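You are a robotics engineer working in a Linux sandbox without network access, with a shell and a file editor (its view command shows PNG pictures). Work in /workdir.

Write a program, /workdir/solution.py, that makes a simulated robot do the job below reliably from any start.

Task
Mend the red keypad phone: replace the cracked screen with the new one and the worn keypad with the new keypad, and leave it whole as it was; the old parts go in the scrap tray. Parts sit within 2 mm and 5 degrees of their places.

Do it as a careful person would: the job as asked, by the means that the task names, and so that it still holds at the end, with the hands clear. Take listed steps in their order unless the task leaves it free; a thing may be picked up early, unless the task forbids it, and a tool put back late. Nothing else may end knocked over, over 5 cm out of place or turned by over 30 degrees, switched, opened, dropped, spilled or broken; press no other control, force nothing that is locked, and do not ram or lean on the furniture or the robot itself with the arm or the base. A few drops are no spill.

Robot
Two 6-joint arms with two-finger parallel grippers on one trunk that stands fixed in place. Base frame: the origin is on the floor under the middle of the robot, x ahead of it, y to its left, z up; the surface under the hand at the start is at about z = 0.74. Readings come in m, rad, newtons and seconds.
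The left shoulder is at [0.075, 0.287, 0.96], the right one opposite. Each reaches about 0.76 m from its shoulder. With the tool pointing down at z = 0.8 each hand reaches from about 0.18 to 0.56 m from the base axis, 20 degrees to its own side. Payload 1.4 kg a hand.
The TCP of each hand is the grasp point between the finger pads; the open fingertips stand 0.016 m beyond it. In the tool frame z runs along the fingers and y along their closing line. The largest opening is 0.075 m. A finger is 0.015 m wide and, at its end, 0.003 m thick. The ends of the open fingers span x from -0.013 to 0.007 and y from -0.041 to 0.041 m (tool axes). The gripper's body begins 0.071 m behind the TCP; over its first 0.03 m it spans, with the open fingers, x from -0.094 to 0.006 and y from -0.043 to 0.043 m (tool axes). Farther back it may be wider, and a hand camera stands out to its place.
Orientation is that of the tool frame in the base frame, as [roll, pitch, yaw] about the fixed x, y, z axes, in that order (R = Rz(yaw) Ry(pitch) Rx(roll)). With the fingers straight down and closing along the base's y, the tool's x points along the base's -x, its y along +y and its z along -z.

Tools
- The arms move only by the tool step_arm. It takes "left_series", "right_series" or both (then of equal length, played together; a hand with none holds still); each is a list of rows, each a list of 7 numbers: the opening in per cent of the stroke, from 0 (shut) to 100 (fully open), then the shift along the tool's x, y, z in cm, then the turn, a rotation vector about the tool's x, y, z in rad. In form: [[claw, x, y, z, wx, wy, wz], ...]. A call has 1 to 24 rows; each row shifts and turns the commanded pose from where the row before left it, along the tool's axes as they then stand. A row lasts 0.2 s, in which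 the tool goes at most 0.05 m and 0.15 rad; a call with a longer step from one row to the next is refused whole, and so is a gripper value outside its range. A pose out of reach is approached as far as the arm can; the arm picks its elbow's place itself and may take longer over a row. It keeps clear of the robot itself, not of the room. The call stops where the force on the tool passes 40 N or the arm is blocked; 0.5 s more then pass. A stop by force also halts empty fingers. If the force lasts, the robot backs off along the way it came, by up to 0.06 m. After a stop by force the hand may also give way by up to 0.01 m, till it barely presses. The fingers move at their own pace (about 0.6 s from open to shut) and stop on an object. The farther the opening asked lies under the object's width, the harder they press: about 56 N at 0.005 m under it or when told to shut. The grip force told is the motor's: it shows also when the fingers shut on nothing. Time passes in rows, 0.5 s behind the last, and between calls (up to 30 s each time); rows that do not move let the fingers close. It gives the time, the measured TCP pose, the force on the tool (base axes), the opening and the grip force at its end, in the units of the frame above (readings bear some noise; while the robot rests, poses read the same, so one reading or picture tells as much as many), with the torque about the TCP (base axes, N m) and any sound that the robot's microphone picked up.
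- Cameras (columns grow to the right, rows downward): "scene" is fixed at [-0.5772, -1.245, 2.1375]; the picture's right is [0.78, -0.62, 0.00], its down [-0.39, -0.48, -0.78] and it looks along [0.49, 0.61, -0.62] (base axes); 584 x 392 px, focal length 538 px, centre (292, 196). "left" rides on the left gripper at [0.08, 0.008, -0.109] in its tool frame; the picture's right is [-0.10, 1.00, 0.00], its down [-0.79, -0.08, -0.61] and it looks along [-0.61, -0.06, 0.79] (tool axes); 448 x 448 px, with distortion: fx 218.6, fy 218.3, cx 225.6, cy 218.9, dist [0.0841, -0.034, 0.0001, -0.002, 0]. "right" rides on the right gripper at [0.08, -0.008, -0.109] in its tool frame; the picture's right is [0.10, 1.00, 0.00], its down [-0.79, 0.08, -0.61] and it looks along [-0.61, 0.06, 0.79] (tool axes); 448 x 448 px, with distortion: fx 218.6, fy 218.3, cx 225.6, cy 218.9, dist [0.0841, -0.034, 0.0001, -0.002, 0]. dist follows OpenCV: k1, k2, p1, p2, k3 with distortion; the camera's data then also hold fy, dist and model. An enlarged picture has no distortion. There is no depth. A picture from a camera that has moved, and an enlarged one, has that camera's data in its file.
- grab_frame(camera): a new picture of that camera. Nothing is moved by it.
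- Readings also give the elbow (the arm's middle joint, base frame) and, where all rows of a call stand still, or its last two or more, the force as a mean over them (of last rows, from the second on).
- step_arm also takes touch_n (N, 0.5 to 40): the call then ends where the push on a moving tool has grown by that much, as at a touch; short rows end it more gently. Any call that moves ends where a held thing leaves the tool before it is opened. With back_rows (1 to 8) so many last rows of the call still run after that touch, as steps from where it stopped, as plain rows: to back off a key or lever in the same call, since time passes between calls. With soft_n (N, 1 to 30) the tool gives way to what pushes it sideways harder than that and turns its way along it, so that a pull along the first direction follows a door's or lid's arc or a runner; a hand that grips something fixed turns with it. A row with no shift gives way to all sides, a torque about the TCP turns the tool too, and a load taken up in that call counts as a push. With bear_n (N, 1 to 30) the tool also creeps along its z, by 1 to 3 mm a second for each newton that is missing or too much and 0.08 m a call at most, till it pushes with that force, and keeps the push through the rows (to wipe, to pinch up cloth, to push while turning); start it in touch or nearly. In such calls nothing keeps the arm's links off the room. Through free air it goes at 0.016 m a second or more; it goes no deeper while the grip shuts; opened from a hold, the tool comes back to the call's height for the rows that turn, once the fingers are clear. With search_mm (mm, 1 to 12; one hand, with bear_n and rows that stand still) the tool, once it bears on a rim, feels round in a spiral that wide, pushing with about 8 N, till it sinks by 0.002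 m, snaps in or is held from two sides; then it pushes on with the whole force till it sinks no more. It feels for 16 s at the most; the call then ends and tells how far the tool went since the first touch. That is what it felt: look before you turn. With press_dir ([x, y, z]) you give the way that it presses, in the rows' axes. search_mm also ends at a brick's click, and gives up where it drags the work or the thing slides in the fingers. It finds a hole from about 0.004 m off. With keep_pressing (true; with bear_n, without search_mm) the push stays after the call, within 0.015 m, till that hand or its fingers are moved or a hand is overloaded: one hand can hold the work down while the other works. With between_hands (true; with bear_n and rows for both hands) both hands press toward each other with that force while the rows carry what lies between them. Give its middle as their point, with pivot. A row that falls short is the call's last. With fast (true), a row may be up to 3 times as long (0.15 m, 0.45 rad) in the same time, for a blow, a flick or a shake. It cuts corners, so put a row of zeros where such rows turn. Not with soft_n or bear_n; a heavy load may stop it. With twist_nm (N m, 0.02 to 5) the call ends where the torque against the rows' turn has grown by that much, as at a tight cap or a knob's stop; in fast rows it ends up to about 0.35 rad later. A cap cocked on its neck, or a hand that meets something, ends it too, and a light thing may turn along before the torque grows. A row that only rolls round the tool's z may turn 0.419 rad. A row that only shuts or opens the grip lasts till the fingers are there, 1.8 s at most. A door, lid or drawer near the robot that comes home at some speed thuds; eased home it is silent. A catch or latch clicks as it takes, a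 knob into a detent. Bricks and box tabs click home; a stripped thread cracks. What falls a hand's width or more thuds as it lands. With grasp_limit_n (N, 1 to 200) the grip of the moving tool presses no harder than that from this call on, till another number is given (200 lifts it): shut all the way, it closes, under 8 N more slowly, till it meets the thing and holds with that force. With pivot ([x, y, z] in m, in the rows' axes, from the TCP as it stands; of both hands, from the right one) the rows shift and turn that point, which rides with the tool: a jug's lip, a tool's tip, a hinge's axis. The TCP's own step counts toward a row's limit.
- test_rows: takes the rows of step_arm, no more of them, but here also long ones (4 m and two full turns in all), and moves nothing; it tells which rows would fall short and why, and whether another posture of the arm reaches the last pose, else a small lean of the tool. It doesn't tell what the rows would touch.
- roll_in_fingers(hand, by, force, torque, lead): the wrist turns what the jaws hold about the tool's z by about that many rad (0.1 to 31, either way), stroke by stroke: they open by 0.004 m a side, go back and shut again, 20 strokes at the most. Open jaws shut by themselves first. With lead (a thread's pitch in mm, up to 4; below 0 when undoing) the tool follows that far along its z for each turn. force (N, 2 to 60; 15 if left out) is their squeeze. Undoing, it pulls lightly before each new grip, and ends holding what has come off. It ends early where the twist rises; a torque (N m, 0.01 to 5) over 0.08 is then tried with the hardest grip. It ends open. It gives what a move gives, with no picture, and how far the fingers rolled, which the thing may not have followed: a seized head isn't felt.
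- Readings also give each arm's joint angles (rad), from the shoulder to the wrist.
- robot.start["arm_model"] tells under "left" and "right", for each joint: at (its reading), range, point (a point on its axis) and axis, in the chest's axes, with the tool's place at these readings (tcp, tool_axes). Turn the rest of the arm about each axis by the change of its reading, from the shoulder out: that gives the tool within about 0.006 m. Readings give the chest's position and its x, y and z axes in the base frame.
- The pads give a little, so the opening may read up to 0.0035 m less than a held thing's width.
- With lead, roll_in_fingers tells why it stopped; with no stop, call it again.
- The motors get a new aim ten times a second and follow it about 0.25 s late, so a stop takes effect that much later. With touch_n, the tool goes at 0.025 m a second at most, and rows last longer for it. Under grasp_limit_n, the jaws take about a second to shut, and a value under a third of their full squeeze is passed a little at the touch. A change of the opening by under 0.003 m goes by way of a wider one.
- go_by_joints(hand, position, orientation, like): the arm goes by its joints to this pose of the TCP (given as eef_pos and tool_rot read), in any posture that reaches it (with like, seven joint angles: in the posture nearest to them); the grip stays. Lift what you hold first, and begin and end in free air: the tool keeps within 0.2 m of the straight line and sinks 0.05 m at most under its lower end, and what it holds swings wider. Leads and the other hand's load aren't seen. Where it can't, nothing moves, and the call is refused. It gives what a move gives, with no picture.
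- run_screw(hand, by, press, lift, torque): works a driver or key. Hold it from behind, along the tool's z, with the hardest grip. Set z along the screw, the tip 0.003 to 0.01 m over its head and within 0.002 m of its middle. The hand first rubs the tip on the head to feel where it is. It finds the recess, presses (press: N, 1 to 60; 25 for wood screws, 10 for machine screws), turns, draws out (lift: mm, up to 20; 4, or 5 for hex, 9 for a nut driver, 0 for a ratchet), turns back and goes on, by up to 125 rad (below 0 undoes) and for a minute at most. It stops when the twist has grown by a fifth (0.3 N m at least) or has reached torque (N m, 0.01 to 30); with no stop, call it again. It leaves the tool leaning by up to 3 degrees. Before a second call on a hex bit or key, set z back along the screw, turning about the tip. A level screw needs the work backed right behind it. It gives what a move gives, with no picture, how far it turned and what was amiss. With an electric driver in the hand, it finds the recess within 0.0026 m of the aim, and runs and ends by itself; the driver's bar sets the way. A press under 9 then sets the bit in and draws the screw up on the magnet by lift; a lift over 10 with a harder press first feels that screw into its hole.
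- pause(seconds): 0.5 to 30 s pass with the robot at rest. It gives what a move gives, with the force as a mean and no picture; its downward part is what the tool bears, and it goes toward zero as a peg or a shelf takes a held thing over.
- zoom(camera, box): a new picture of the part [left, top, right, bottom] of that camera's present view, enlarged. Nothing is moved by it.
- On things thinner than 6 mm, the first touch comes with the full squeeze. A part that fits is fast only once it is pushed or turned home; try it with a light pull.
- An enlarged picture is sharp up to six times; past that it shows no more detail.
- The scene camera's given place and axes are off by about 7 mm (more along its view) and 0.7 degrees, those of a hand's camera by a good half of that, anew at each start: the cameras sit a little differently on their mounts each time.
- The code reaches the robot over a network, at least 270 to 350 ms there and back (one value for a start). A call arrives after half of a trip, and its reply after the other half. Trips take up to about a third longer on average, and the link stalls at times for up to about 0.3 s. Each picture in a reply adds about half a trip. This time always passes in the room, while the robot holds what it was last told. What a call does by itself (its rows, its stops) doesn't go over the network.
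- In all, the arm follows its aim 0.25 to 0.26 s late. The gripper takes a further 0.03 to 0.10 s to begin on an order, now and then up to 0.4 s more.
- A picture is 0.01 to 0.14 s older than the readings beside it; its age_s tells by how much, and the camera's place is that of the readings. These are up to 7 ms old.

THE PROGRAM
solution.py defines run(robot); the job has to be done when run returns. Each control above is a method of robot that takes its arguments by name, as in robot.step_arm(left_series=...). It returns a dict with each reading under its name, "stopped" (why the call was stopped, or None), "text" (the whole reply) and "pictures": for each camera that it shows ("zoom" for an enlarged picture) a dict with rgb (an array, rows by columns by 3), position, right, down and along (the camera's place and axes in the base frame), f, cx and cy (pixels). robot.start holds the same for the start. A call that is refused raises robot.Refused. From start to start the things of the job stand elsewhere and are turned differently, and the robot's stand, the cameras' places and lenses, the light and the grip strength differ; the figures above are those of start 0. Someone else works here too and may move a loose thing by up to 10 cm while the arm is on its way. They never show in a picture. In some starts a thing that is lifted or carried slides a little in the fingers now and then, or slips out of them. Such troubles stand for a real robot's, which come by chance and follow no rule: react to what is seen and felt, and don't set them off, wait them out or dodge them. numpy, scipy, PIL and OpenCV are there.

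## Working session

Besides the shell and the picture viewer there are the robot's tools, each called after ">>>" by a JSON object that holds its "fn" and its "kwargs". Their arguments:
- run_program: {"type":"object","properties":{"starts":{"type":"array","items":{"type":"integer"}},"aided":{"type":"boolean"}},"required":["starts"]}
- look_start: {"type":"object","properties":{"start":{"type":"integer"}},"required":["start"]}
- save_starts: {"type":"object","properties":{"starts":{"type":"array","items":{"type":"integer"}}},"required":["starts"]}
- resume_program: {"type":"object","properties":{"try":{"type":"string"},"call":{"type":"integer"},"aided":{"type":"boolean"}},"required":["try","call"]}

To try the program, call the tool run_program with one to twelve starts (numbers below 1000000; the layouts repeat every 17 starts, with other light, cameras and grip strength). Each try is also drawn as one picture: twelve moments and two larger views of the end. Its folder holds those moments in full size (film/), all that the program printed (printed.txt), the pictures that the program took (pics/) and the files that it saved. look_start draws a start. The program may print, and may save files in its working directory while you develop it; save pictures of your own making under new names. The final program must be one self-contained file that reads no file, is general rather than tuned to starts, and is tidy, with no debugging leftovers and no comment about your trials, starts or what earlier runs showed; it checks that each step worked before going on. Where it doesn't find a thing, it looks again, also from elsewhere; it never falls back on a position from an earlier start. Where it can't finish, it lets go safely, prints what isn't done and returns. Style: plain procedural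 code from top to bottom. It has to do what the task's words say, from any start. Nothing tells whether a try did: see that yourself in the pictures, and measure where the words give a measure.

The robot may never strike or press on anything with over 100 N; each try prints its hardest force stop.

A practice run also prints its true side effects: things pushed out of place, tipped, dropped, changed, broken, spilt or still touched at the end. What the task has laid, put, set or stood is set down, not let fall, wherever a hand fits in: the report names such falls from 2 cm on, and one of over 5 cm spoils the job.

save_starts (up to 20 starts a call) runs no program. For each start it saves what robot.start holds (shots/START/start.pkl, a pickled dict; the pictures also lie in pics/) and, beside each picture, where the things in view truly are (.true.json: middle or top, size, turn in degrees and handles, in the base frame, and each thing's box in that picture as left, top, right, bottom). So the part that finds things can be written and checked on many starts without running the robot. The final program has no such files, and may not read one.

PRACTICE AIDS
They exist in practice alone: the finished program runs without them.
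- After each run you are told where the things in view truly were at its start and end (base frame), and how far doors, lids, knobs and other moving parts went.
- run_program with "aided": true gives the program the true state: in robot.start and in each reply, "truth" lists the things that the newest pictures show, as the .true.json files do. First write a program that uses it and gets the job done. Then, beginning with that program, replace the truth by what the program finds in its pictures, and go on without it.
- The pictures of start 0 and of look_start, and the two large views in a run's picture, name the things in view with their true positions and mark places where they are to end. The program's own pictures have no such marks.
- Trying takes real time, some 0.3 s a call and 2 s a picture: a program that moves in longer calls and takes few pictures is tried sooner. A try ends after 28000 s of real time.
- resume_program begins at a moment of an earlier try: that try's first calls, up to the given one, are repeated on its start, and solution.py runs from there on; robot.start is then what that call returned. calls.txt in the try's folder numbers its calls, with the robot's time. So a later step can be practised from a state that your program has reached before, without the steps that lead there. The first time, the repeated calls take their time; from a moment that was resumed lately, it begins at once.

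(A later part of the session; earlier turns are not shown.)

```bash
cd /workdir && cat src/a_geom.py src/b_models.py src/d_arm.py
```

```text
"""Mend the keypad phone: cover off, old parts to the scrap tray, new parts in, cover on.

The arms are soft and their readings are some degrees off, so every grasp and every fit is steered by
the hand cameras: outline models of the fingers, the vice and the parts are fitted to the pictures.
Poses are 4 x 4 matrices in metres. A thing's own frame has its origin under its middle, x toward the
phone's screen end and z up. Outlines are written in millimetres.
"""
import itertools

import cv2
import numpy as np
from numpy.linalg import inv, norm
from scipy.ndimage import gaussian_filter1d
from scipy.spatial.transform import Rotation

MM = 0.001
DEG = np.pi / 180
TABLE_Z = 0.74
SEAT_Z = 0.029  # height of the phone's circuit board over the table


# ---------------------------------------------------------------- poses

def frame(x=0.0, y=0.0, z=0.0, yaw=0.0):
    c, s = np.cos(yaw), np.sin(yaw)
    return np.array([[c, -s, 0, x], [s, c, 0, y], [0, 0, 1, z], [0, 0, 0, 1.0]])


def apply(pose, points):
    return np.asarray(points) @ pose[:3, :3].T + pose[:3, 3]


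def gap(goal, pose):
    """The shift and the turn, in base axes, that lead from pose to goal."""
    return np.r_[goal[:3, 3] - pose[:3, 3], Rotation.from_matrix(goal[:3, :3] @ pose[:3, :3].T).as_rotvec()]


def moved(pose, step):
    result = pose.copy()
    result[:3, :3] = Rotation.from_rotvec(step[3:]).as_matrix() @ pose[:3, :3]
    result[:3, 3] += step[:3]
    return result


def raised(pose, height):
    return frame(z=height) @ pose


def yaw_of(pose):
    return np.arctan2(-pose[0, 1], pose[1, 1])


def tilt_of(pose):
    return np.arccos(np.clip(pose[2, 2], -1, 1))


def levelled(pose, z):
    return frame(pose[0, 3], pose[1, 3], z, yaw_of(pose))


def corners(pose, low, high):
    return apply(pose, np.array(list(itertools.product(*zip(low, high)))) * MM)


# ---------------------------------------------------------------- what the things look like

MAT, PLATE, YELLOW = (95, 135, 155), (68, 70, 74), (175, 138, 38)
RED, TAN, WHITE, SILVER = (150, 42, 46), (175, 157, 110), (210, 208, 202), (180, 183, 185)
GLASS, DEAD_GLASS, ORANGE = (108, 122, 108), (78, 86, 76), (210, 140, 34)
CIRCUIT, TRAY, TABLE, GROUND = (35, 72, 50), (185, 65, 38), (155, 153, 146), (75, 110, 120)
GROUNDS = (GROUND, TABLE, TRAY)  # what a loose part may be seen against
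RED_KEY, GREEN_KEY, GROOVE = (180, 62, 55), (80, 146, 82), (120, 106, 70)


def sides(which, x0, x1, y0, y1, z, inner, outer, trim=1.5, seen=0):
    """Edges of a level rectangle: near, far, right, left. With seen = 1 an edge counts only when the
    camera is on its inner side, with seen = -1 only when it is on its outer side."""
    edges = {"n": ((x0, y0 + trim, z), (x0, y1 - trim, z), (-1, 0, 0)),
             "f": ((x1, y0 + trim, z), (x1, y1 - trim, z), (1, 0, 0)),
             "r": ((x0 + trim, y0, z), (x1 - trim, y0, z), (0, -1, 0)),
             "l": ((x0 + trim, y1, z), (x1 - trim, y1, z), (0, 1, 0))}
    return [edges[k] + (inner, outer, seen) for k in which]


def outline(edges, solids=(), grey=0.4, slack=0.25):
    """Cuts edges into short pieces, each with the step in colour that is expected across it.
    Brightness counts only by the share 'grey', so that shadows do not pass for edges.
    The edges may lie about 'slack' off where they are said to be."""
    rows = []
    for start, end, outward, inner, outer, seen in edges:
        along = np.subtract(end, start)
        count = int(np.clip(round(norm(along) / 4), 1, 14))
        for t in (np.arange(count) + 0.5) / count:
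            place = np.r_[start + t * along, along * min(0.5 / count, 3 / norm(along)), outward] * MM
            steps = np.log((np.broadcast_to(outer, (3, 3)) + 20.0) / np.add(inner, 20.0))
            rows.append(np.r_[place, seen, steps.ravel()])
    rows = np.array(rows)
    mix = np.eye(3) - (1 - grey) / 3
    return {"at": rows[:, :3], "half": rows[:, 3:6], "outward": rows[:, 6:9], "seen": rows[:, 9],
            "steps": rows[:, 10:].reshape(-1, 3, 3) @ mix, "solids": solids, "mix": mix, "slack": slack * MM}


def finger_outline(opening):
    lines = [((5.6, 2.92, 14), (5.6, 6.91, -9), (0, 1, 0)), ((5.6, 8.39, -14), (5.6, 21.26, -45), (0, 1, 0)),
             ((-6.5, -0.12, 16), (-36.5, 1, -18.8), (0, -1, 0)), ((4, 0, 15.7), (-4, -0.12, 15.7), (0, -1, 0)),
             ((5.7, 0.3, 15), (5.7, 1.3, 15), (0.86, 0, 0.5))]
    edges = []
    for mirror in ((1, 1, 1), (1, -1, 1)):
        for start, end, outward in lines:
            ends = (np.array([start, end]) + (0, opening / MM / 2, 0)) * mirror
            edges.append((*ends, np.multiply(outward, mirror), (50, 50, 50), (110, 125, 130), 0))
    return outline(edges, grey=1.0)


def placed(edges, pose):
    turn, shift = pose[:3, :3], pose[:3, 3] / MM
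    return [(turn @ start + shift, turn @ end + shift, turn @ outward, *rest) for start, end, outward, *rest in edges]


def rim_edges(colour):
    return (sides("nrl", -24.6, 24.6, -20.05, 20.05, 1.1, colour, GROUNDS, 6, 1)
            + sides("nrl", -24.6, 24.6, -20.05, 20.05, 0.25, colour, GROUNDS, 6, -1)
            + sides("f", -22.2, 22.2, -17.9, 17.9, 7.35, colour, GROUNDS, 3, 1))


def digit_edges(ink, key, skip=0):
    """Both sides of the strokes of a keypad's digits, but for those within 'skip' of its middle line."""
    bars = ([("nf", x, y, 0.42, 0.35) for x, y in CROSS_STROKES] + [("rl", x, y, 0.35, 0.5) for x, y in LONG_STROKES])
    return [edge for which, x, y, dx, dy in bars if abs(y) >= skip
            for edge in sides(which, x - dx, x + dx, y - dy, y + dy, 8.36, ink, key, 0)]


CROSS_STROKES = [(6.4, 13.1), (6.4, 10.6), (10.8, 0.1), (6.4, -0.6), (10.8, -11.6), (8.6, -11.6), (6.4, -11.6),
                 (-1.2, 12.6), (2.2, -0.3), (0.4, -0.1), (-2.2, 0.1), (2.2, -11.8), (0.3, -11.9), (-2.2, -11.7),
                 (-6.3, 12.6), (-6.4, 0.1), (-8.6, 0.1), (-10.9, 0.1), (-6.5, -11.6), (-9, -11.4), (-10.9, -11.6),
                 (-15.1, 0.1), (-19.5, 0.1)]
LONG_STROKES = [(8.6, 11.6), (9.8, -1.1), (9.8, -12.7), (7.5, -12.8), (0.5, 10.8), (1.2, 1.1), (-0.8, -1.3),
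                (-0.1, -10.4), (-0.8, -12.9), (-7.4, 1.2), (-9.8, 1.3), (-7.4, -1.1), (-9.8, -1.2), (-7.8, -10.4),
                (-8.6, -12.9), (-17.3, 1.3), (-17.3, -1.2), (-10.5, 12.2)]
PLATE_EDGES = sides("nrl", -95, 95, -60, 60, 8.8, PLATE, MAT, 12, 1)
VICE_EDGES = (sides("f", -95, 95.4, -60, 60, 8.8, PLATE, MAT, 12, 1)
              + sides("frl", -68, -56.85, -25.95, 25.95, 25.75, YELLOW, PLATE, seen=1)
              + sides("frl", 56.85, 68, -25.95, 25.95, 25.75, YELLOW, PLATE, seen=1)
              + sides("f", 77.8, 89.05, -25.15, 25.15, 10.3, WHITE, PLATE))
CIRCUIT_EDGES = (sides("nrl", -55.8, 55.8, -23.65, 23.65, 29.2, CIRCUIT, (55, 56, 60), 8)
                 + sides("f", -55.8, 55.8, -23.65, 23.65, 29.2, CIRCUIT, YELLOW, 8))
COVER_EDGES = (sides("nfrl", -55.9, 55.9, -23.96, 23.96, 0.2, RED, PLATE, 10, -1)
               + sides("nfrl", -56.2, 56.2, -23.85, 23.85, 7.25, RED, PLATE, 10, 1)
               + sides("nfrl", 11.93, 43.75, -16.3, 16.3, 8, DEAD_GLASS, RED, 2, -1)
               + sides("nfrl", -48.05, -2.85, -18.1, 18.1, 8, (110, 110, 100), RED, 2, -1))
SCREEN_RIM = sides("nfrl", -21, 21, -17.92, 17.92, 4.95, SILVER, GROUNDS, 2, 1)
SCREEN_MARKS = (sides("nfrl", -12.3, 18.55, -15.47, 15.47, 5, GLASS, SILVER, 1)
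                + sides("frl", -20.5, -14.4, -8.78, 8.78, 5, ORANGE, SILVER, 1) * 2)
COLOURED_KEYS = (sides("nrl", 13.4, 21, -17.03, -6.4, 7.72, RED_KEY, WHITE, 1)
                 + sides("nrl", 13.4, 21, 6.4, 17.03, 7.72, GREEN_KEY, WHITE, 1))
NEW_KEYPAD_MARKS = COLOURED_KEYS * 3 + digit_edges((90, 90, 90), WHITE)
WORN_KEYPAD_EDGES = (rim_edges(TAN) + sides("rl", -20, 20, -5.27, 5.27, 8.4, TAN, GROOVE)
                     + [sides("f", 0, x, -16, 16, 8.4, TAN, GROOVE)[0] for x in (-13.95, -5.22, 3.51, 12.24)])
KEY_BLOCK = ((-21.9, -17.4, 0), (21.9, 17.4, 7))
PHONE_BLOCK = ((-54, -22.5, 20), (54, 22.5, 28))
COVER_BARS = [((x0, y0, 0), (x1, y1, 8)) for x0, x1, y0, y1 in
              ((-57, -47, -25, 25), (-4, 13, -25, 25), (43, 57, -25, 25), (-57, 57, -25, -16), (-57, 57, 16, 25))]

# Rough top views, as rectangles (x0, x1, y0, y1, colour) painted one over the other.
SCREEN_FACE = [(-23, 23, -20, 20, GROUND), (-21, 21, -18, 18, SILVER), (-12.3, 18.5, -15.5, 15.5, GLASS),
               (-20.5, -14.4, -8.8, 8.8, ORANGE)]
NEW_KEYPAD_FACE = [(-29, 27, -24, 24, GROUND), (-25, 23, -20, 20, WHITE), (13, 21, -17, -6, RED_KEY),
                   (13, 21, 6, 17, GREEN_KEY)]
WORN_KEYPAD_FACE = [(-31, 31, -26, 26, GROUND), (-24.5, 24.5, -20, 20, TAN)]
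COVER_FACE = [(-64, 62, -30, 30, GROUND), (-58, 56, -24, 24, RED), (-48, -3, -18, 18, GROUND),
              (12, 44, -16, 16, GROUND)]
VICE_FACE = [(-110, 110, -75, 75, MAT), (-100, 88, -60, 60, PLATE), (-74, 68, -26, 26, YELLOW),
             (-56, 58, -24, 24, RED), (-45, 0, -18, 18, TAN), (15, 47, -16, 16, DEAD_GLASS)]
TRAY_FACE = [(-105, 105, -90, 90, TABLE), (-85, 85, -70, 70, TRAY)]

# half: half length, half width and height. outline: for views from afar. detail: for close views.
# seat: where it belongs along the phone. hold: the width between the fingers and the height of their tips.
SCREEN = {"half": (21, 18, 5), "face": SCREEN_FACE, "seat": 25.5, "hold": (36, 1.2),
          "outline": outline(SCREEN_RIM + SCREEN_MARKS, grey=0.6), "detail": outline(SCREEN_MARKS, grey=0.6)}
KEYPAD = {"half": (24.5, 20, 8.5), "seat": -25.5, "hold": (36, 2.7)}
COVER_OUTLINE = outline(COVER_EDGES, grey=0.2)
TRAY_OUTLINE = outline(sides("nfrl", -85, 85, -70, 70, 24, TRAY, TABLE, 15, 1)
                       + sides("nfrl", -84.5, 84.5, -69.5, 69.5, 2, TRAY, TABLE, 15, -1), grey=0.1, slack=1.2)
THINGS = {
    "vice": {"half": (95, 60, 26), "face": VICE_FACE,
             "outline": outline(VICE_EDGES + PLATE_EDGES + placed(COVER_EDGES, frame(z=SEAT_Z)), [PHONE_BLOCK])},
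    "tray": {"half": (85, 70, 24), "face": TRAY_FACE, "outline": TRAY_OUTLINE, "detail": TRAY_OUTLINE},
    "cover": {"half": (56, 24, 8), "face": COVER_FACE, "seat": 0, "hold": (48, 3.5),
              "outline": COVER_OUTLINE, "detail": COVER_OUTLINE},
    "new screen": SCREEN,
    "cracked screen": dict(SCREEN, face=SCREEN_FACE + [(-3, 14, -9, 4, DEAD_GLASS)]),
    "new keypad": dict(KEYPAD, face=NEW_KEYPAD_FACE, detail=outline(NEW_KEYPAD_MARKS, grey=0.25),
                       outline=outline(rim_edges(WHITE) + COLOURED_KEYS * 2, [KEY_BLOCK], grey=0.3)),
    "worn keypad": dict(KEYPAD, face=WORN_KEYPAD_FACE, outline=outline(WORN_KEYPAD_EDGES, [KEY_BLOCK]),
                        detail=outline(WORN_KEYPAD_EDGES + digit_edges(GROOVE, TAN, 5), [KEY_BLOCK])),
}


def box_of(name, margin=0.0):
    x, y, z = THINGS[name]["half"]
    return (-x - margin, -y - margin, 0), (x + margin, y + margin, z)


# ---------------------------------------------------------------- moving an arm

JOINTS = [0, 1, 3, 4, 5, 6]
STROKE = 0.075
HEEL = np.array([3.7, 0, 14.7]) * MM  # middle of the fingertips' rounded back corner, in the tool frame
TOE = np.array([-5.0, 0, 14.4]) * MM  # and of their front corner
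TIP_RADIUS = 1.9 * MM
# How far each joint trails its command while it slides backward and forward; the shoulder's is per metre of reach.
LAG = np.array([[-0.006, -0.08, -0.02, -0.021, -0.019, -0.015], [0.007, 0.055, 0.013, 0.021, 0.019, 0.015]])
STIFFNESS = np.array([80, 80, 80, 10, 10, 10])  # N m for each rad that a joint trails its command
JERK = np.array([0.002, 0.0025, 0.0035, 0.003, 0.002, 0.0025])  # scatter of where a joint comes to rest


def new_hand(robot, side):
    start = robot.start
    model, chest = start["arm_model"][side], np.array(start["chest position"])
    home = frame(*(model["tcp"] + chest))
    home[:3, :3] = Rotation.from_matrix(np.transpose(model["tool_axes"])).as_matrix()
    hand = {key: np.array(model[key], float)[JOINTS] for key in ("at", "axis", "point", "range")}
    hand["axis"] /= norm(hand["axis"], axis=1, keepdims=True)
    hand["point"] += chest
    hand.update(robot=robot, side=side, home=home, aim=hand["at"].copy(), grip=STROKE, learnt=np.zeros((2, 6)),
                held=None, load=np.eye(4), offset=np.zeros(3), twist=np.eye(4), heard="",
                lens=start["pictures"][side], mount=inv(home) @ camera_pose(start["pictures"][side]))
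    take_reading(hand, start)
    return hand


def forward(hand, angles):
    """The tool's pose as the motors would read it at these joint angles, and its Jacobian."""
    pose, axes, points = np.eye(4), [], []
    turns = Rotation.from_rotvec(hand["axis"] * (angles - hand["at"])[:, None]).as_matrix()
    for axis, point, turn in zip(hand["axis"], hand["point"], turns):
        axes.append(pose[:3, :3] @ axis)
        points.append(apply(pose, point))
        link = frame(*(point - turn @ point))
        link[:3, :3] = turn
        pose = pose @ link
    pose = pose @ hand["home"]
    return pose, np.c_[np.cross(axes, pose[:3, 3] - points), axes].T


def solve(hand, tool, angles):
    """Joint angles that truly bring the tool to this pose, and whether the arm reaches it with ease."""
    goal = frame(*-hand["offset"]) @ tool @ inv(hand["twist"])
    low, high = hand["range"].T + [[0.07], [-0.07]]
    low[2] = 0.5  # the elbow stays bent
    for _ in range(40):
        pose, jacobian = forward(hand, angles)
        miss = gap(goal, pose)
        if abs(miss).max() < 1e-6:
            return angles, True
        step = np.linalg.solve(jacobian.T @ jacobian + 1e-6 * np.eye(6), jacobian.T @ miss)
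        angles = np.clip(angles + step * min(1, 0.4 / abs(step).max()), low, high)
    return angles, False


def take_reading(hand, reply):
    side = hand["side"]
    pose = frame(*reply[side + "_eef_pos"])
    pose[:3, :3] = Rotation.from_euler("xyz", reply[side + "_tool_rot"]).as_matrix()
    angles = np.array(reply[side + "_joint angles"])[JOINTS]
    by_joints, jacobian = forward(hand, angles)
    weighted = jacobian.T * [16, 16, 16, 1, 1, 1]
    hand["angles"] = angles + np.linalg.solve(weighted @ jacobian + np.eye(6), weighted @ gap(pose, by_joints))
    hand["read"] = forward(hand, hand["angles"])[0]
    hand["tool"] = frame(*hand["offset"]) @ hand["read"] @ hand["twist"]
    hand["opening"] = reply[side + "_opening"]
    hand["heard"] += "".join(row for row in reply.get("text", "").splitlines() if row.startswith("heard"))


def correct_reading(hand, seen, known):
    """A thing known to be at one pose was seen at another: the difference is the error of the readings."""
    hand["tool"] = known @ inv(seen) @ hand["tool"]
    hand["offset"] = hand["tool"][:3, 3] - hand["read"][:3, 3]
    hand["twist"][:3, :3] = hand["read"][:3, :3].T @ hand["tool"][:3, :3]


def send(hand, aims, **options):
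    """Leads the arm's command through these joint angles, one row for each unless the step is too long."""
    rows, last = [], forward(hand, hand["aim"])[0]
    for aim in aims:
        pose = forward(hand, aim)[0]
        whole = gap(pose, last)
        count = int(max(norm(whole[:3]) / 0.049, norm(whole[3:]) / 0.148)) + 1
        for _ in range(count):
            shift, turn = whole.reshape(2, 3) / count @ last[:3, :3]
            rows.append([float(v) for v in (100 * hand["grip"] / STROKE, *(100 * shift), *turn)])
            last = moved(last, whole / count)
    hand["aim"] = aims[-1]
    for first in range(0, len(rows), 24):
        reply = hand["robot"].step_arm(**{hand["side"] + "_series": rows[first:first + 24]}, **options)
        take_reading(hand, reply)
        if reply["stopped"]:
            hand["aim"] = hand["angles"].copy()
            break
    DEV_send(hand, reply, len(rows))  # DEV
    return reply


def lags(hand, angles):
    reach = 0.02 + 0.264 * np.sin(angles[1]) + 0.252 * np.sin(angles[1] + angles[2] - 0.24)
    return LAG * [1, max(reach, 0.15), 1, 1, 1, 1] + hand["learnt"]


def follow(hand, path, free=True):
    """Takes the joints along a path. Each one's command leads it by its lag, which is learnt in free air,
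    and is eased at the end, so that the joint does not creep on."""
    aims, aim, last, way = [], hand["aim"], hand["angles"], np.zeros(6)
    for angles in path:
        moves = abs(angles - last) > 0.001
        way = np.where(moves, np.sign(angles - last), way)
        back, forth = lags(hand, angles)
        aim = np.where(moves, angles + np.where(way > 0, forth, back), aim)
        if not aims:
            aims.append(np.where(moves, aim - (angles - last), aim))
        aims.append(aim)
        last = np.where(moves, angles, last)
    reply = send(hand, aims + [aim, aim, aim - 0.25 * way * (forth - back)])
    if free and not reply["stopped"]:
        surprise = abs(way) * (last - hand["angles"])
        usual = np.clip(surprise, -0.015, 0.015)
        hand["learnt"] += surprise - usual + 0.5 * usual * [way < 0, way > 0]
    DEV_follow(hand, way, aim, last, len(path), free)  # DEV
    return reply


def line(hand, start, goal, angles, pace):
    whole = gap(goal, start)
    count = int(max(norm(whole[:3]) / pace, norm(whole[3:]) / (4 * pace))) + 1
    shares = np.arange(1, count + 1) / count
    if count > 1 or norm(whole[:3]) > 4 * MM:
        shares = np.sin(np.arange(1, count + 3) / (count + 2) * np.pi / 2) ** 2
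    path = []
    for share in shares:
        angles, reached = solve(hand, moved(start, whole * share), angles)
        path.append(angles)
    return path, reached


def move(hand, *goals, pace=0.025, free=True):
    """Moves the tool in straight lines through the goals, by about 'pace' a row."""
    path, start = [hand["angles"]], hand["tool"]
    for goal in goals:
        leg, reached = line(hand, start, goal, path[-1], pace)
        if not reached:
            raise RuntimeError("the %s hand does not reach %s" % (hand["side"], goal[:3, 3].round(3).tolist()))
        path, start = path + leg, goal
    return follow(hand, path[1:], free)


def rates_at(hand, point):
    """How a point that rides with the tool shifts and turns with each joint."""
    jacobian = forward(hand, hand["angles"])[1]
    jacobian[:3] += np.cross(jacobian[3:].T, point - hand["tool"][:3, 3]).T
    return jacobian


def nudge(hand, miss, point, tolerance, slant=(0, 0)):
    """Cuts a small miss at a point that rides with the tool. A joint that moves at all comes to rest a
    little at random, so it takes those joints that do it with the least scatter.
    With a slant, the sideways miss is counted from a line that leans so, not from the vertical."""
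    weights = np.diag(1 / tolerance)
    weights[:2, 2] = -np.array(slant) / tolerance[:2]
    rates, miss = weights @ rates_at(hand, point), weights @ miss
    plans = []
    for chosen in itertools.product((0, 1), repeat=6):
        step = np.linalg.lstsq(rates * chosen, miss, rcond=None)[0] * chosen
        rest, scatter = rates @ step - miss, rates * (JERK + 0.08 * abs(step)) * chosen
        plans.append((abs(rest).max() > 0.8, norm(rest) ** 2 + norm(scatter) ** 2, tuple(step)))
    step = np.array(min(plans)[2])
    before = hand["angles"]  # DEV
    follow(hand, [hand["angles"] + step])
    DEV_nudge(hand, step, before)  # DEV


def bearing(hand, force):
    """The command under which the hand, where it now stands, bears down with this force."""
    jacobian = forward(hand, hand["angles"])[1]
    return hand["angles"] + lags(hand, hand["angles"]).mean(0) - force * jacobian[2] / STIFFNESS


def press(hand, force):
    send(hand, [bearing(hand, share * force) for share in (0.25, 0.5, 0.75, 1, 1, 1, 1, 0.6, 0.3)])


def wiggle(hand):
    """Rubs the held part round in a small spiral under a light push."""
    middle = bearing(hand, 3.5)
    send(hand, [middle + 0.05 * min(1, row / 10, (23 - row) / 8)
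                * np.array([0, 0, 0, np.cos(0.8 * row), np.sin(0.8 * row), 0.5 * np.sin(1.4 * row)])
                for row in range(24)])


def set_grip(hand, opening, **options):
    hand["grip"] = opening
    return send(hand, [hand["aim"]] * 2, **options)


def tip_of(tool):
    """The middle of the lower of the fingertips' two rounded corners, in the tool frame."""
    return min(HEEL, TOE, key=lambda corner: tool[2, :3] @ corner)


def tip_height(tool):
    return apply(tool, tip_of(tool))[2] - TIP_RADIUS - TABLE_Z


def stance(x, z, lean):
    """The tool's pose in a thing's frame, leaning forward, with the fingertips' lowest points at x and z."""
    pose = np.eye(4)
    pose[:3, :3] = Rotation.from_euler("y", np.pi - lean).as_matrix()
    pose[:3, 3] = (x, 0, z + TIP_RADIUS) - pose[:3, :3] @ tip_of(pose)
    return pose


# ---------------------------------------------------------------- looking with a hand's camera

def snap(hand, points, hide_fingers=True):
    """An enlarged picture that holds these points."""
    lens, eye = hand["lens"], hand["tool"] @ hand["mount"]
    size = len(lens["rgb"])
    pixels = np.clip(project(new_picture(lens, eye), points), 0, size)
    half = np.clip(np.ptp(pixels, axis=0).max() / 2 + 6, size / 10, size / 2)
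    middle = np.clip((pixels.min(0) + pixels.max(0)) / 2, half, size - half)
    box = [float(v) for v in np.r_[middle - half, middle + half]]
    picture = new_picture(hand["robot"].zoom(camera=hand["side"], box=box)["pictures"]["zoom"], eye)
    if hide_fingers:
        tip = [(x, y, 10 if hand["held"] else 16) for x in (6, -8) for y in (0.5, 3)]
        knee = [(6, 0, -12), (6, 7.5, -12), (-33, 0, -12), (-33, 7.5, -12)]
        root = [(x, y, -62) for x in (6, -88) for y in (0, 30)]
        hulls = [(np.array(part) * MM + (0, hand["opening"] / 2, 0)) * (1, mirror, 1)
                 for part in (tip + knee, knee + root) for mirror in (1, -1)]
        for hull in hulls + [corners(np.eye(4), (-94, -75, -110), (7, 75, -60))]:
            polygon = cv2.convexHull(np.clip(project(picture, apply(hand["tool"], hull)), -9000, 9000).astype(np.int32))
            cv2.fillConvexPoly(picture["free"], polygon, 0)
            cv2.polylines(picture["free"], [polygon], True, 0, 3)
    DEV_snap(hand, picture)  # DEV
    return picture


def find_mount(hand):
    """Finds how the camera truly sits on the hand, from the outline of the open fingers."""
    model = finger_outline(STROKE)
    picture = snap(hand, corners(hand["tool"], (0, -60, -25), (10, 60, 22)), hide_fingers=False)
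    seen, _ = fit(picture, model, hand["tool"], 12, 6, 0.4, 0.4)
    seen, share = fit(picture, model, moved(hand["tool"], gap(seen, hand["tool"]) * [1, 1, 1, 0, 0, 0]),
                      4, 4, 0.4, 0.4)
    if share > 0.85:
        hand["mount"] = inv(seen) @ picture["eye"]
    return share > 0.85
```

```bash
cd /workdir && cat src/e_find.py src/f_handle.py
```

```text
# ---------------------------------------------------------------- finding things

CARRY_HEIGHT = 0.047  # of the fingertips: just over the phone
TRUNK_EDGE = (0.156, 0.874)  # x and z of the upper front edge of the slab that bears the arms


def reaches(hand, tool):
    camera = (tool @ hand["mount"])[[0, 2], 3]
    return norm(np.maximum(camera - TRUNK_EDGE, 0)) > 0.035 and solve(hand, tool, hand["at"])[1]


def side_sign(hand):
    return 1 if hand["side"] == "left" else -1


def travel(hand, goal, clearance):
    """Up, across and down to the goal, with the fingertips at least this high over the table on the way."""
    stops = [raised(tool, max(0, clearance - tip_height(tool))) for tool in (hand["tool"], goal)]
    stops = [stop for stop, end in zip(stops, (hand["tool"], goal)) if stop[2, 3] - end[2, 3] > 3 * MM]
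    move(hand, *stops, goal, pace=0.02 if hand["held"] else 0.035)


def withdraw(hand):
    rest = frame(0.27, 0.33 * side_sign(hand), TABLE_Z) @ stance(0, 0.14, 10 * DEG)
    if norm(gap(rest, hand["tool"])[:3]) > 0.03:
        travel(hand, rest, 0.09)


def make_room(job, hand):
    for other in job["hands"]:
        if other is not hand:
            withdraw(other)


def viewpoint(hand, spot, height):
    """A pose of the tool from which its camera has this spot in clear view."""
    for lean in np.array([15, 5, 25, 35]) * DEG:
        tool = frame(spot[0], spot[1], TABLE_Z) @ stance(0.04 - height * np.tan(lean + 12 * DEG), height, lean)
        if reaches(hand, tool):
            return tool
    return None


def look_around(hand, name, spot, radius):
    picture = snap(hand, corners(frame(*spot), (-radius / MM,) * 2 + (0,), (radius / MM,) * 2 + (0,)))
    pose = search(picture, name, spot, radius)
    say('look_around', name, hand['side'], spot * 1e3, radius, None if pose is None else gap(pose, frame(*spot)) * 1e3)  # DEV
    return pose


def holders(job):
    return [hand for hand in job["hands"] if hand["held"]]


def locate(job, name):
    """A thing's pose. If that is not known, looks from one viewpoint after another round its likeliest place."""
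    if name not in job["lost"]:
        return job["places"][name]
    for x, y in ((0, 0), (0, 0.1), (0, -0.1), (-0.09, 0), (0.08, 0), (-0.05, 0.22), (-0.05, -0.22)):
        spot = job["places"][name][:3, 3] + (x, y, 0)
        near = np.minimum(spot, (job["places"]["vice"][0, 3] + 0.06, 1, 1))  # keeps off what stands behind the vice
        for hand in holders(job) or sorted(job["hands"], key=lambda hand: -side_sign(hand) * spot[1]):
            height = CARRY_HEIGHT if hand["held"] else 0.14
            tool = viewpoint(hand, near, height)
            if tool is not None:
                make_room(job, hand)
                hand["grip"] = 0 if hand["held"] else STROKE
                travel(hand, tool, min(height, 0.09))
                pose = look_around(hand, name, spot, 0.13 + THINGS[name]["half"][0] * MM)
                if pose is not None:
                    job["places"][name] = pose
                    job["lost"].remove(name)
                    return pose
                break
    raise RuntimeError("the %s is nowhere to be seen" % name)


def sight(job, hand, name):
    """A close look at a thing where it was last seen, and if it is gone from there a wider one."""
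    model, guess = THINGS[name]["detail"], job["places"][name]
    for wide in (False, True):
        if wide:
            guess = look_around(hand, name, guess[:3, 3], 0.11 + THINGS[name]["half"][0] * MM)
        if guess is not None:
            picture = snap(hand, corners(guess, *box_of(name, 14)))
            pose, share = fit(picture, model, guess, 10, 6, 3, 5)
            pose, share = fit(picture, model, pose, 3, 4, 3, 2)
            say('sight', name, round(share, 2), gap(pose, guess) * 1e3)  # DEV
            if share > 0.72 and is_genuine(picture, name, pose):
                job["places"][name] = pose
                return pose
    job["lost"].add(name)
    raise RuntimeError("the %s is not where it was" % name)


def seat_of(job, name):
    return job["places"]["vice"] @ frame(THINGS[name]["seat"] * MM, 0, SEAT_Z)


def see_held(hand, picture):
    """Finds how the held part now lies in the fingers; it may have slid or swung in them."""
    name = hand["held"]
    model, guess = THINGS[name]["detail"], hand["tool"] @ hand["load"]
    pose, share = fit(picture, model, guess, 3, 3, 5, 3)
    if share < 0.8:
        hinge = hand["tool"] @ frame(*HEEL)
        swung = [moved(hinge, np.r_[0, 0, 0, hinge[:3, 1] * swing * DEG]) @ inv(hinge) @ guess
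                 for swing in (0, -8, 8, -16, 16, -25, 25)]
        pose, share = max([(pose, share)] + [fit(picture, model, start, 10, 5, 6, 4) for start in swung],
                          key=lambda result: result[1])
    pose, share = fit(picture, model, pose, 2, 2, 4, 2)
    say('held', name, round(share, 2), gap(pose, guess) * 1e3)  # DEV
    if share < 0.65:
        raise RuntimeError("the %s cannot be made out in the fingers" % name)
    hand["load"] = inv(hand["tool"]) @ pose


def solids_of(name, pose):
    return [(pose, box) for box in (COVER_BARS if name == "cover" else [box_of(name, 1)])]


def phone_outline(job):
    """The vice and the phone as far as it is put together."""
    poses = {name: inv(job["places"]["vice"]) @ job["places"][name] for name in job["fitted"]}
    if "cover" in poses:
        return outline(VICE_EDGES + placed(COVER_EDGES, frame(z=SEAT_Z)), [PHONE_BLOCK])
    marks = placed(NEW_KEYPAD_MARKS, poses["new keypad"]) if "new keypad" in poses else []
    parts = [np.add(box_of(name, 0.5), (THINGS[name]["seat"], 0, 28.5)) for name in poses]
    return outline(VICE_EDGES + CIRCUIT_EDGES + marks, [PHONE_BLOCK] + parts)


def see_phone(job, hand, loose=None):
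    """Corrects the hand's readings by a look at the phone in its vice, past any held or loose part."""
    vice = job["places"]["vice"]
    points = corners(vice, (-70, -32, 20), (100, 32, 30))
    if hand["held"]:
        points = np.r_[points, corners(hand["tool"] @ hand["load"], *box_of(hand["held"], 4))]
    picture = snap(hand, points)
    if hand["held"]:
        see_held(hand, picture)
        picture["solids"] = solids_of(hand["held"], hand["tool"] @ hand["load"])
    if loose:
        picture["solids"] = solids_of(loose, job["places"][loose])
    model = phone_outline(job)
    seen, share = fit(picture, model, vice, 6, 4, 2, 2)
    if share < 0.7:
        seen, share = max([(seen, share)] + [fit(picture, model, raised(vice, rise * MM), 25, 8, 4, 6)
                                             for rise in (0, -8, 8)], key=lambda result: result[1])
    seen, share = fit(picture, model, seen, 3, 4, 2, 1)
    say('phone', round(share, 2), gap(seen, vice) * 1e3)  # DEV
    if share < 0.5:
        raise RuntimeError("the phone cannot be made out")
    correct_reading(hand, seen, vice)


def survey(job):
    """Settles where the cameras sit and where the phone stands."""
    for hand in job["hands"]:
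        withdraw(hand)
        for shift in ((0, 0.05), (0.08, -0.03), (0.06, 0.05), None):
            if find_mount(hand):
                break
            if shift is None:
                raise RuntimeError("the %s camera does not make out its fingers" % hand["side"])
            move(hand, frame(shift[0], shift[1] * side_sign(hand)) @ hand["tool"])
    locate(job, "vice")
    for count, hand in enumerate(sorted(job["hands"], key=lambda hand: abs(hand["tool"][1, 3]))):
        make_room(job, hand)
        vice = job["places"]["vice"]
        travel(hand, viewpoint(hand, vice[:3, 3], 0.08), 0.08)
        seen = look_around(hand, "vice", np.r_[vice[:2, 3], TABLE_Z], 0.12)
        if seen is None:
            raise RuntimeError("the phone cannot be made out from near")
        if count == 0:
            level = levelled(seen, TABLE_Z)
            drift = gap(hand["tool"], level @ inv(seen) @ hand["tool"])
            job["places"]["vice"] = frame(*drift[:2]) @ level
        correct_reading(hand, seen, job["places"]["vice"])
    for name in job["fitted"]:
        job["places"][name] = seat_of(job, name)
    for name, side in (("tray", 0.28), ("new screen", -0.22), ("new keypad", -0.22)):
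        job["places"][name] = frame(0, side) @ job["places"]["vice"]  # only where the search for it begins


# ---------------------------------------------------------------- taking up and setting down

def serves(hand, tool, spare):
    return all(reaches(hand, shift @ tool) for shift in (frame(spare, 0, 0.03), frame(-spare, 0, 0)))


def choose_grasp(job, name, goals):
    """The hand and the most upright grasp that serve where the part lies and at the first goal possible."""
    place = job["places"][name]
    hands = sorted(job["hands"], key=lambda hand: -side_sign(hand) * (place[1, 3] + goals[0][1, 3]))
    grasps = [frame(yaw=yaw) @ stance(np.copysign(3 * MM, -lean - 1), THINGS[name]["hold"][1] * MM, lean * DEG)
              for lean in (10, 15, 5, 20, 0, -5, 25, -10, 30, 35, -20, 40, -30) for yaw in (0, np.pi)]
    options = [(hand, grasp) for grasp in grasps for hand in hands if serves(hand, place @ grasp, 0.01)]
    for goal in goals:
        for hand, grasp in options:
            if serves(hand, goal @ grasp, 0.01):
                say('choose', name, hand['side'], round(180 - tilt_of(grasp) / DEG), [g is goal for g in goals].index(True))  # DEV
                return hand, grasp
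    raise RuntimeError("no hand can take the %s from where it lies" % name)


def check_hold(job, hand):
    name = hand["held"]
    job["places"][name] = hand["tool"] @ hand["load"]
    if abs(hand["opening"] / MM - THINGS[name]["hold"][0]) > 5:
        hand["held"] = None
        job["places"][name] = levelled(job["places"][name], TABLE_Z + 0.012)
        job["lost"].add(name)
        raise RuntimeError("the %s is not in the fingers" % name)


def approach(job, hand, name, grasp):
    """Brings the open fingers round a part, with a new look at it after every move."""
    heel = frame(*HEEL)
    tolerance = np.array([1.8 * MM, 1.5 * MM, 0.8 * MM, 1.2 * DEG, 3 * DEG, 2 * DEG])
    make_room(job, hand)
    hand["grip"] = (2 * THINGS[name]["half"][1] + 14) * MM
    travel(hand, raised(job["places"][name] @ grasp, 0.03), 0.06)
    if name in job["fitted"]:
        see_phone(job, hand)
    for height in [0.014, 0.0005] + [None] * 12:
        before = job["places"][name]
        goal = sight(job, hand, name) @ grasp
        miss = gap(goal @ heel, hand["tool"] @ heel)
        say('   miss', miss * 1e3)  # DEV
        if norm(gap(job["places"][name], before) / np.repeat([0.02 if height else 0.006, 0.25], 3)) > 1:
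            raise RuntimeError("the %s has moved" % name)
        if height:
            move(hand, raised(goal, height), pace=0.012)
        elif (abs(miss) < tolerance).all():
            return
        else:
            nudge(hand, miss, apply(hand["tool"], HEEL), tolerance)
            tolerance *= 1.05
    raise RuntimeError("the fingers do not get round the %s" % name)


def pick_up(job, hand, name, grasp):
    approach(job, hand, name, grasp)
    hand.update(held=name, load=inv(hand["tool"]) @ job["places"][name])
    set_grip(hand, 0, grasp_limit_n=30)
    check_hold(job, hand)
    job["fitted"].discard(name)
    move(hand, raised(hand["tool"], 0.016), pace=0.008)
    check_hold(job, hand)
    see_held(hand, snap(hand, corners(job["places"][name], *box_of(name, 12))))
    say('picked', name, hand['opening'])  # DEV


def carry(job, hand, pose):
    travel(hand, pose @ inv(hand["load"]), CARRY_HEIGHT)
    check_hold(job, hand)


def let_go(job, hand, rise):
    check_hold(job, hand)
    name, hand["held"] = hand["held"], None
    set_grip(hand, (2 * THINGS[name]["half"][1] + 9) * MM)
    move(hand, raised(hand["tool"], rise), pace=0.012, free=False)


def set_down(job, hand, place):
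    name = hand["held"]
    carry(job, hand, raised(place, 0.03))
    see_held(hand, snap(hand, corners(job["places"][name], *box_of(name, 12))))
    move(hand, raised(place, -2 * MM) @ inv(hand["load"]), pace=0.008, free=False)
    check_hold(job, hand)
    say('set down', name, gap(job["places"][name], place) * 1e3)  # DEV
    if job["places"][name][2, 3] > place[2, 3] + 0.01:
        job["lost"].add("tray")
        raise RuntimeError("something is in the way under the %s" % name)
    let_go(job, hand, 0.03)
    sight(job, hand, name)


def overlap(job, name, pose, other):
    shapes = [cv2.convexHull(np.float32(corners(place, *box_of(thing, 4))[:, :2] / MM))
              for place, thing in ((pose, name), (job["places"][other], other))]
    return cv2.intersectConvexConvex(*shapes)[0] > 0


def resting_places(job, name):
    """Free places near the vice where a part can lie for a while, those in line with the phone first."""
    spots = [(-10, 103), (-132, 0), (-110, 103)] + [(-10, y) for y in range(140, 381, 60)]
    places = [job["places"]["vice"] @ frame(x * MM, y * MM, 0, yaw * DEG)
              for yaw in (0, 45, -45, 90, -90) for x, y in spots]
    return [place for place in places
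            if not any(overlap(job, name, place, other) for other in job["places"] if other != name)]


def first_served(hand, goals):
    return next((goal for goal in goals if serves(hand, goal @ inv(hand["load"]), 0)), None)


def lay_aside(job, hand):
    place = first_served(hand, resting_places(job, hand["held"]))
    if place is None:
        raise RuntimeError("there is no free place for the %s" % hand["held"])
    set_down(job, hand, place)


def take(job, name, goals):
    """Gets a part into a hand that can bring it to one of the goals, if need be by way of the mat."""
    for _ in range(4):
        if not holders(job):
            locate(job, name)
            hand, grasp = choose_grasp(job, name, goals + resting_places(job, name))
            pick_up(job, hand, name, grasp)
        hand = holders(job)[0]
        check_hold(job, hand)
        goal = first_served(hand, goals)
        if goal is not None and hand["held"] == name:
            return hand, goal
        lay_aside(job, hand)
    raise RuntimeError("no hand can bring the %s to its place" % name)
```

```bash
cd /workdir && cat src/g_steps.py src/h_run.py src/dev.py; cat pr
```

```text
# ---------------------------------------------------------------- the steps of the repair

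HOVER = 4.2 * MM  # a part is lined up this high over its seat


def park(job, name):
    locate(job, "tray")
    hand, place = take(job, name, resting_places(job, name))
    set_down(job, hand, place)


def slots(job, name):
    tray = locate(job, "tray")
    tray = job["places"]["tray"] = tray @ frame(yaw=np.pi * (tray[0, 0] < 0))
    return [tray @ frame(0.018 if name == "worn keypad" else -0.042, 0, 4 * MM, yaw * DEG)
            for yaw in (0, 180, 25, -25, 155, -155)]


def in_tray(job, name):
    place = locate(job, name)
    return (abs(apply(inv(locate(job, "tray")), place[:3, 3])) < (0.07, 0.055, 0.02)).all()


def scrap(job, name):
    if not holders(job) and in_tray(job, name):
        return
    hand, slot = take(job, name, slots(job, name))
    slot[:2, 3] = apply(job["places"]["tray"], (-0.045, 0, 0))[:2]  # from here the whole tray is in view
    carry(job, hand, raised(slot, 0.036))
    sight(job, hand, "tray")
    hand, slot = take(job, name, slots(job, name))
    set_down(job, hand, slot)
    if not in_tray(job, name):
        raise RuntimeError("the %s does not lie in the tray" % name)


def steer(job, hand, seat):
    """Lines the held part up over its seat, such that lowering the shoulder alone takes it in."""
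    tolerance = np.array([0.4 * MM, 0.4 * MM, 1.2 * MM, DEG, 1.3 * DEG, 0.6 * DEG])
    for _ in range(14):
        see_phone(job, hand)
        part = hand["tool"] @ hand["load"]
        sinking = rates_at(hand, part[:3, 3])[:, 1]
        miss = gap(raised(seat, 1.7 * MM), part)
        miss -= sinking * miss[2] / sinking[2]
        miss[2] = seat[2, 3] + HOVER - part[2, 3]
        say('   miss', miss * 1e3)  # DEV
        if (abs(miss) < tolerance).all():
            return (seat[2, 3] - 1.5 * MM - part[2, 3]) / sinking[2]
        miss[:2] += sinking[:2] * miss[2] / sinking[2]
        nudge(hand, miss, part[:3, 3], tolerance, sinking[:2] / sinking[2])
        check_hold(job, hand)
        tolerance *= 1.07
    raise RuntimeError("the %s does not line up with its seat" % hand["held"])


def settled(hand, part, seat):
    """Distance is what a picture tells least surely: slides a part along the line of sight to the seat's level."""
    ray = part[:3, 3] - (hand["tool"] @ hand["mount"])[:3, 3]
    return frame(*ray * (seat[2, 3] - part[2, 3]) / ray[2]) @ part


def is_seated(hand, part, seat, slack=1.0):
    off = gap(settled(hand, part, seat), seat)
    off[2] = part[2, 3] - seat[2, 3]
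    say('>>> seated?', off * 1e3, hand['heard'])  # DEV
    return (abs(off) / slack < [1.4 * MM, 1.2 * MM, 1.5 * MM, 1.6 * DEG, 1.6 * DEG, 2.5 * DEG]).all()


def lay_in(job, name):
    """Sets a part into its seat and lets go of it. Returns the hand that did it."""
    seat = seat_of(job, name)
    hand, _ = take(job, name, [seat])
    hand["heard"] = ""
    carry(job, hand, raised(seat, 0.016))
    see_phone(job, hand)
    move(hand, raised(seat, HOVER + MM) @ inv(hand["load"]), pace=0.008)
    check_hold(job, hand)
    drop = steer(job, hand, seat)
    DEV['verbose'] = True  # DEV
    follow(hand, [hand["angles"] + (0, share * drop, 0, 0, 0, 0) for share in (0.25, 0.5, 0.75, 1)], free=False)
    for wiggles in range(3):
        if wiggles:
            wiggle(hand)
        check_hold(job, hand)
        see_phone(job, hand)
        if has_snapped(hand) or is_seated(hand, hand["tool"] @ hand["load"], seat):
            let_go(job, hand, 0.016)
            return hand
    raise RuntimeError("the %s does not go into its seat" % name)


def inspect(job, hand, name, slack):
    seat = seat_of(job, name)
    see_phone(job, hand, name)
    pose = sight(job, hand, name)
    if not is_seated(hand, pose, seat, slack):
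        raise RuntimeError("the %s does not sit right" % name)
    job["places"][name] = levelled(settled(hand, pose, seat), seat[2, 3])


def fit_in(job, name):
    inspect(job, lay_in(job, name), name, 1.0)
    job["fitted"].add(name)


def has_snapped(hand):
    return "snap" in hand["heard"]


def push_home(job, hand):
    """Pushes the laid-on cover down with the fingertips, on the bar between its two windows."""
    spot = apply(seat_of(job, "cover"), np.array([3, 0, 8]) * MM) + (0, 0, TIP_RADIUS)
    set_grip(hand, 0.016)
    for height in (5 * MM, -2 * MM):
        see_phone(job, hand, "cover")
        tip = apply(hand["tool"], tip_of(hand["tool"]))
        move(hand, raised(frame(*(spot - tip)) @ hand["tool"], height), pace=0.006, free=height > 0)
    for force in (12, 18, 26):
        see_phone(job, hand, "cover")
        miss = spot - apply(hand["tool"], tip_of(hand["tool"]))
        say('push', force, miss * 1e3)  # DEV
        if norm(miss) > 5 * MM:
            break
        press(hand, force)
        if has_snapped(hand):
            break
    move(hand, raised(hand["tool"], 0.016), pace=0.01, free=False)
    set_grip(hand, STROKE)


def close_up(job):
    hand = lay_in(job, "cover")
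    for _ in range(3):
        inspect(job, hand, "cover", 1.4)
        if has_snapped(hand):
            return
        push_home(job, hand)
    raise RuntimeError("the cover does not click on")


def back_off(job):
    """After a mishap: the hands come up, and fingers that hold no part open first."""
    for hand in job["hands"]:
        if not hand["held"] and hand["grip"] == 0:
            set_grip(hand, min(hand["opening"] + 0.01, STROKE))
        rise = CARRY_HEIGHT - tip_height(hand["tool"])
        if rise > -0.02:
            follow(hand, line(hand, hand["tool"], raised(hand["tool"], max(rise, 3 * MM)), hand["angles"], 0.012)[0])


def persist(job, step, *arguments):
    """Does a step, taking it up again after a mishap. Tells whether it got done."""
    for _ in range(8):
        try:
            DEV['verbose'] = False  # DEV
            step(job, *arguments)
            return True
        except (RuntimeError, job["hands"][0]["robot"].Refused) as mishap:
            print("Trying again:", mishap)
            DEV['verbose'] = False  # DEV
            back_off(job)
    return False


def clear_away(job):
    for hand in holders(job):
        check_hold(job, hand)
        lay_aside(job, hand)
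    for hand in job["hands"]:
        withdraw(hand)


def run(robot):
    job = {"hands": [new_hand(robot, "left"), new_hand(robot, "right")],
           "places": {"vice": frame(0.42, -0.001, TABLE_Z)},
           "lost": {"vice", "tray", "new screen", "new keypad"},
           "fitted": {"cover", "worn keypad", "cracked screen"}}
    steps = [("find the phone", survey),
             ("take the cover off", park, "cover"),
             ("scrap the worn keypad", scrap, "worn keypad"),
             ("scrap the cracked screen", scrap, "cracked screen"),
             ("fit the new screen", fit_in, "new screen"),
             ("fit the new keypad", fit_in, "new keypad"),
             ("click the cover on", close_up)]
    while steps and persist(job, *steps[0][1:]):
        print("Done:", steps.pop(0)[0])
    persist(job, clear_away)
    print("Not done: " + ", ".join(step[0] for step in steps) if steps else "The phone is mended.")

# ======== DEV ========
import pickle, time, traceback, os
np.set_printoptions(precision=1, suppress=True, linewidth=220)
DEV = dict(pics=[], fits=[], sends=[], nudges=[], n=0, truth={}, t=0, verbose=False)
def say(*a):
    with open('log.txt', 'a') as f: _print(f"[{DEV['n']} {DEV['t']:.0f}s]", *a, file=f)
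_print = print
def print(*a):
    say('PRINT', *a)
    if a[0] != 'Done:': _print(*a)
_persist = persist
def persist(job, step, *a):
    DEV['tag'] = ' '.join((step.__name__,) + a); return _persist(job, step, *a)
REF = {}
def DEV_match(v): pass
def DEV_refine(pose, found, visible): REF[id(pose)] = (found > 0.5, visible)
def DEV_fit(picture, model, pose, share, guess, prior):
    found, visible = REF[id(pose)]; REF.clear()
    picture.setdefault('fits', []).append(dict(model=model, pose=pose, share=share, found=found, visible=visible, guess=guess, prior=prior, eye=picture['eye'], solids=list(picture['solids'])))
def DEV_snap(hand, picture):
    picture.update(n=DEV['n'], side=hand['side'], tool=hand['tool'].copy(), opening=hand['opening'], truth=dict(DEV['truth']), tag=DEV.get('tag'), eye0=picture['eye'].copy())
    DEV['pics'].append(picture)
    for p in DEV['pics'][:-6]:
        if p['rgb'].dtype != np.uint8: p['rgb'] = p['rgb'].astype(np.uint8); p['free'] = p['free'].astype(np.uint8)
KNOWN = ('left', 'right', 'chest', 't:')
def DEV_send(hand, reply, rows):
    s = hand['side']
    DEV['sends'].append(dict(n=DEV['n'], side=s, aim=hand['aim'].copy(), angles=hand['angles'].copy(), tool=hand['tool'].copy(), F=reply[s + '_wrist_force'], op=hand['opening']))
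    if DEV['verbose']: say('   send', s, rows, 'heel', apply(hand['tool'], HEEL) * 1e3, 'lag', (hand['aim'] - hand['angles']) * 1e3, 'F', reply[s + '_wrist_force'], 'op', hand['opening'], reply[s + '_grip_force'])
def DEV_follow(hand, way, aim, last, n, free):
    DEV.setdefault('follows', []).append(dict(n=DEV['n'], side=hand['side'], way=way, aim=aim, goal=last, angles=hand['angles'].copy(), rows=n, free=free, held=hand['held']))
def DEV_nudge(hand, step, before):
    DEV['nudges'].append(dict(n=DEV['n'], side=hand['side'], step=step, got=hand['angles'] - before, lag=hand['aim'] - hand['angles']))
class Spy:
    def __init__(self, robot):
        self.robot = robot; self.start = robot.start; self.Refused = robot.Refused; self.note(robot.start)
    def note(self, r):
        DEV['t'] = r.get('t', DEV['t'])
        for t in r.get('truth') or []: DEV['truth'][t['name']] = t
    def __getattr__(self, name):
        def f(**kw):
            r = getattr(self.robot, name)(**kw); DEV['n'] += 1; self.note(r)
            extra = [l for l in r['text'].split('\n') if not l.startswith(KNOWN) and (name != 'zoom' or 'heard' in l)]
            if extra or r.get('stopped'): say('REPLY', name, extra, r.get('stopped'))
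            return r
        return f
def true_pose(name):
    t = DEV['truth'][name]; return frame(t['centre'][0], t['centre'][1], t['foot_top_z'][0], (t['yaw'] + 90) * DEG)
def scene_zoom(robot, X, k=6):
    sc = DEV.setdefault('scene', robot.start['pictures'].get('scene'))
    u = project(new_picture(sc, camera_pose(sc)), X); w, h = 292 / k, 196 / k
    u = np.clip(u, [w, h], [584 - w, 392 - h])
    robot.zoom(camera='scene', box=[float(v) for v in (u[0] - w, u[1] - h, u[0] + w, u[1] + h)])
_run = run
def run(robot):
    t0 = time.time(); c0 = time.process_time()
    try: _run(Spy(robot))
    except Exception as e: say(traceback.format_exc()); _print('EXC', repr(e))
    finally:
        for p in DEV['pics']: p['rgb'] = cv2.imencode('.png', p['rgb'].astype(np.uint8))[1]; p['free'] = cv2.imencode('.png', p['free'].astype(np.uint8))[1]
        DEV.pop('scene', None); pickle.dump(DEV, open('dev.pkl', 'wb'))
        say('real', round(time.time() - t0), 'cpu', round(time.process_time() - c0))
#!/bin/bash
grep -v '^ *$' /workdir/runs/$1/log.txt | cut -c1-220
```

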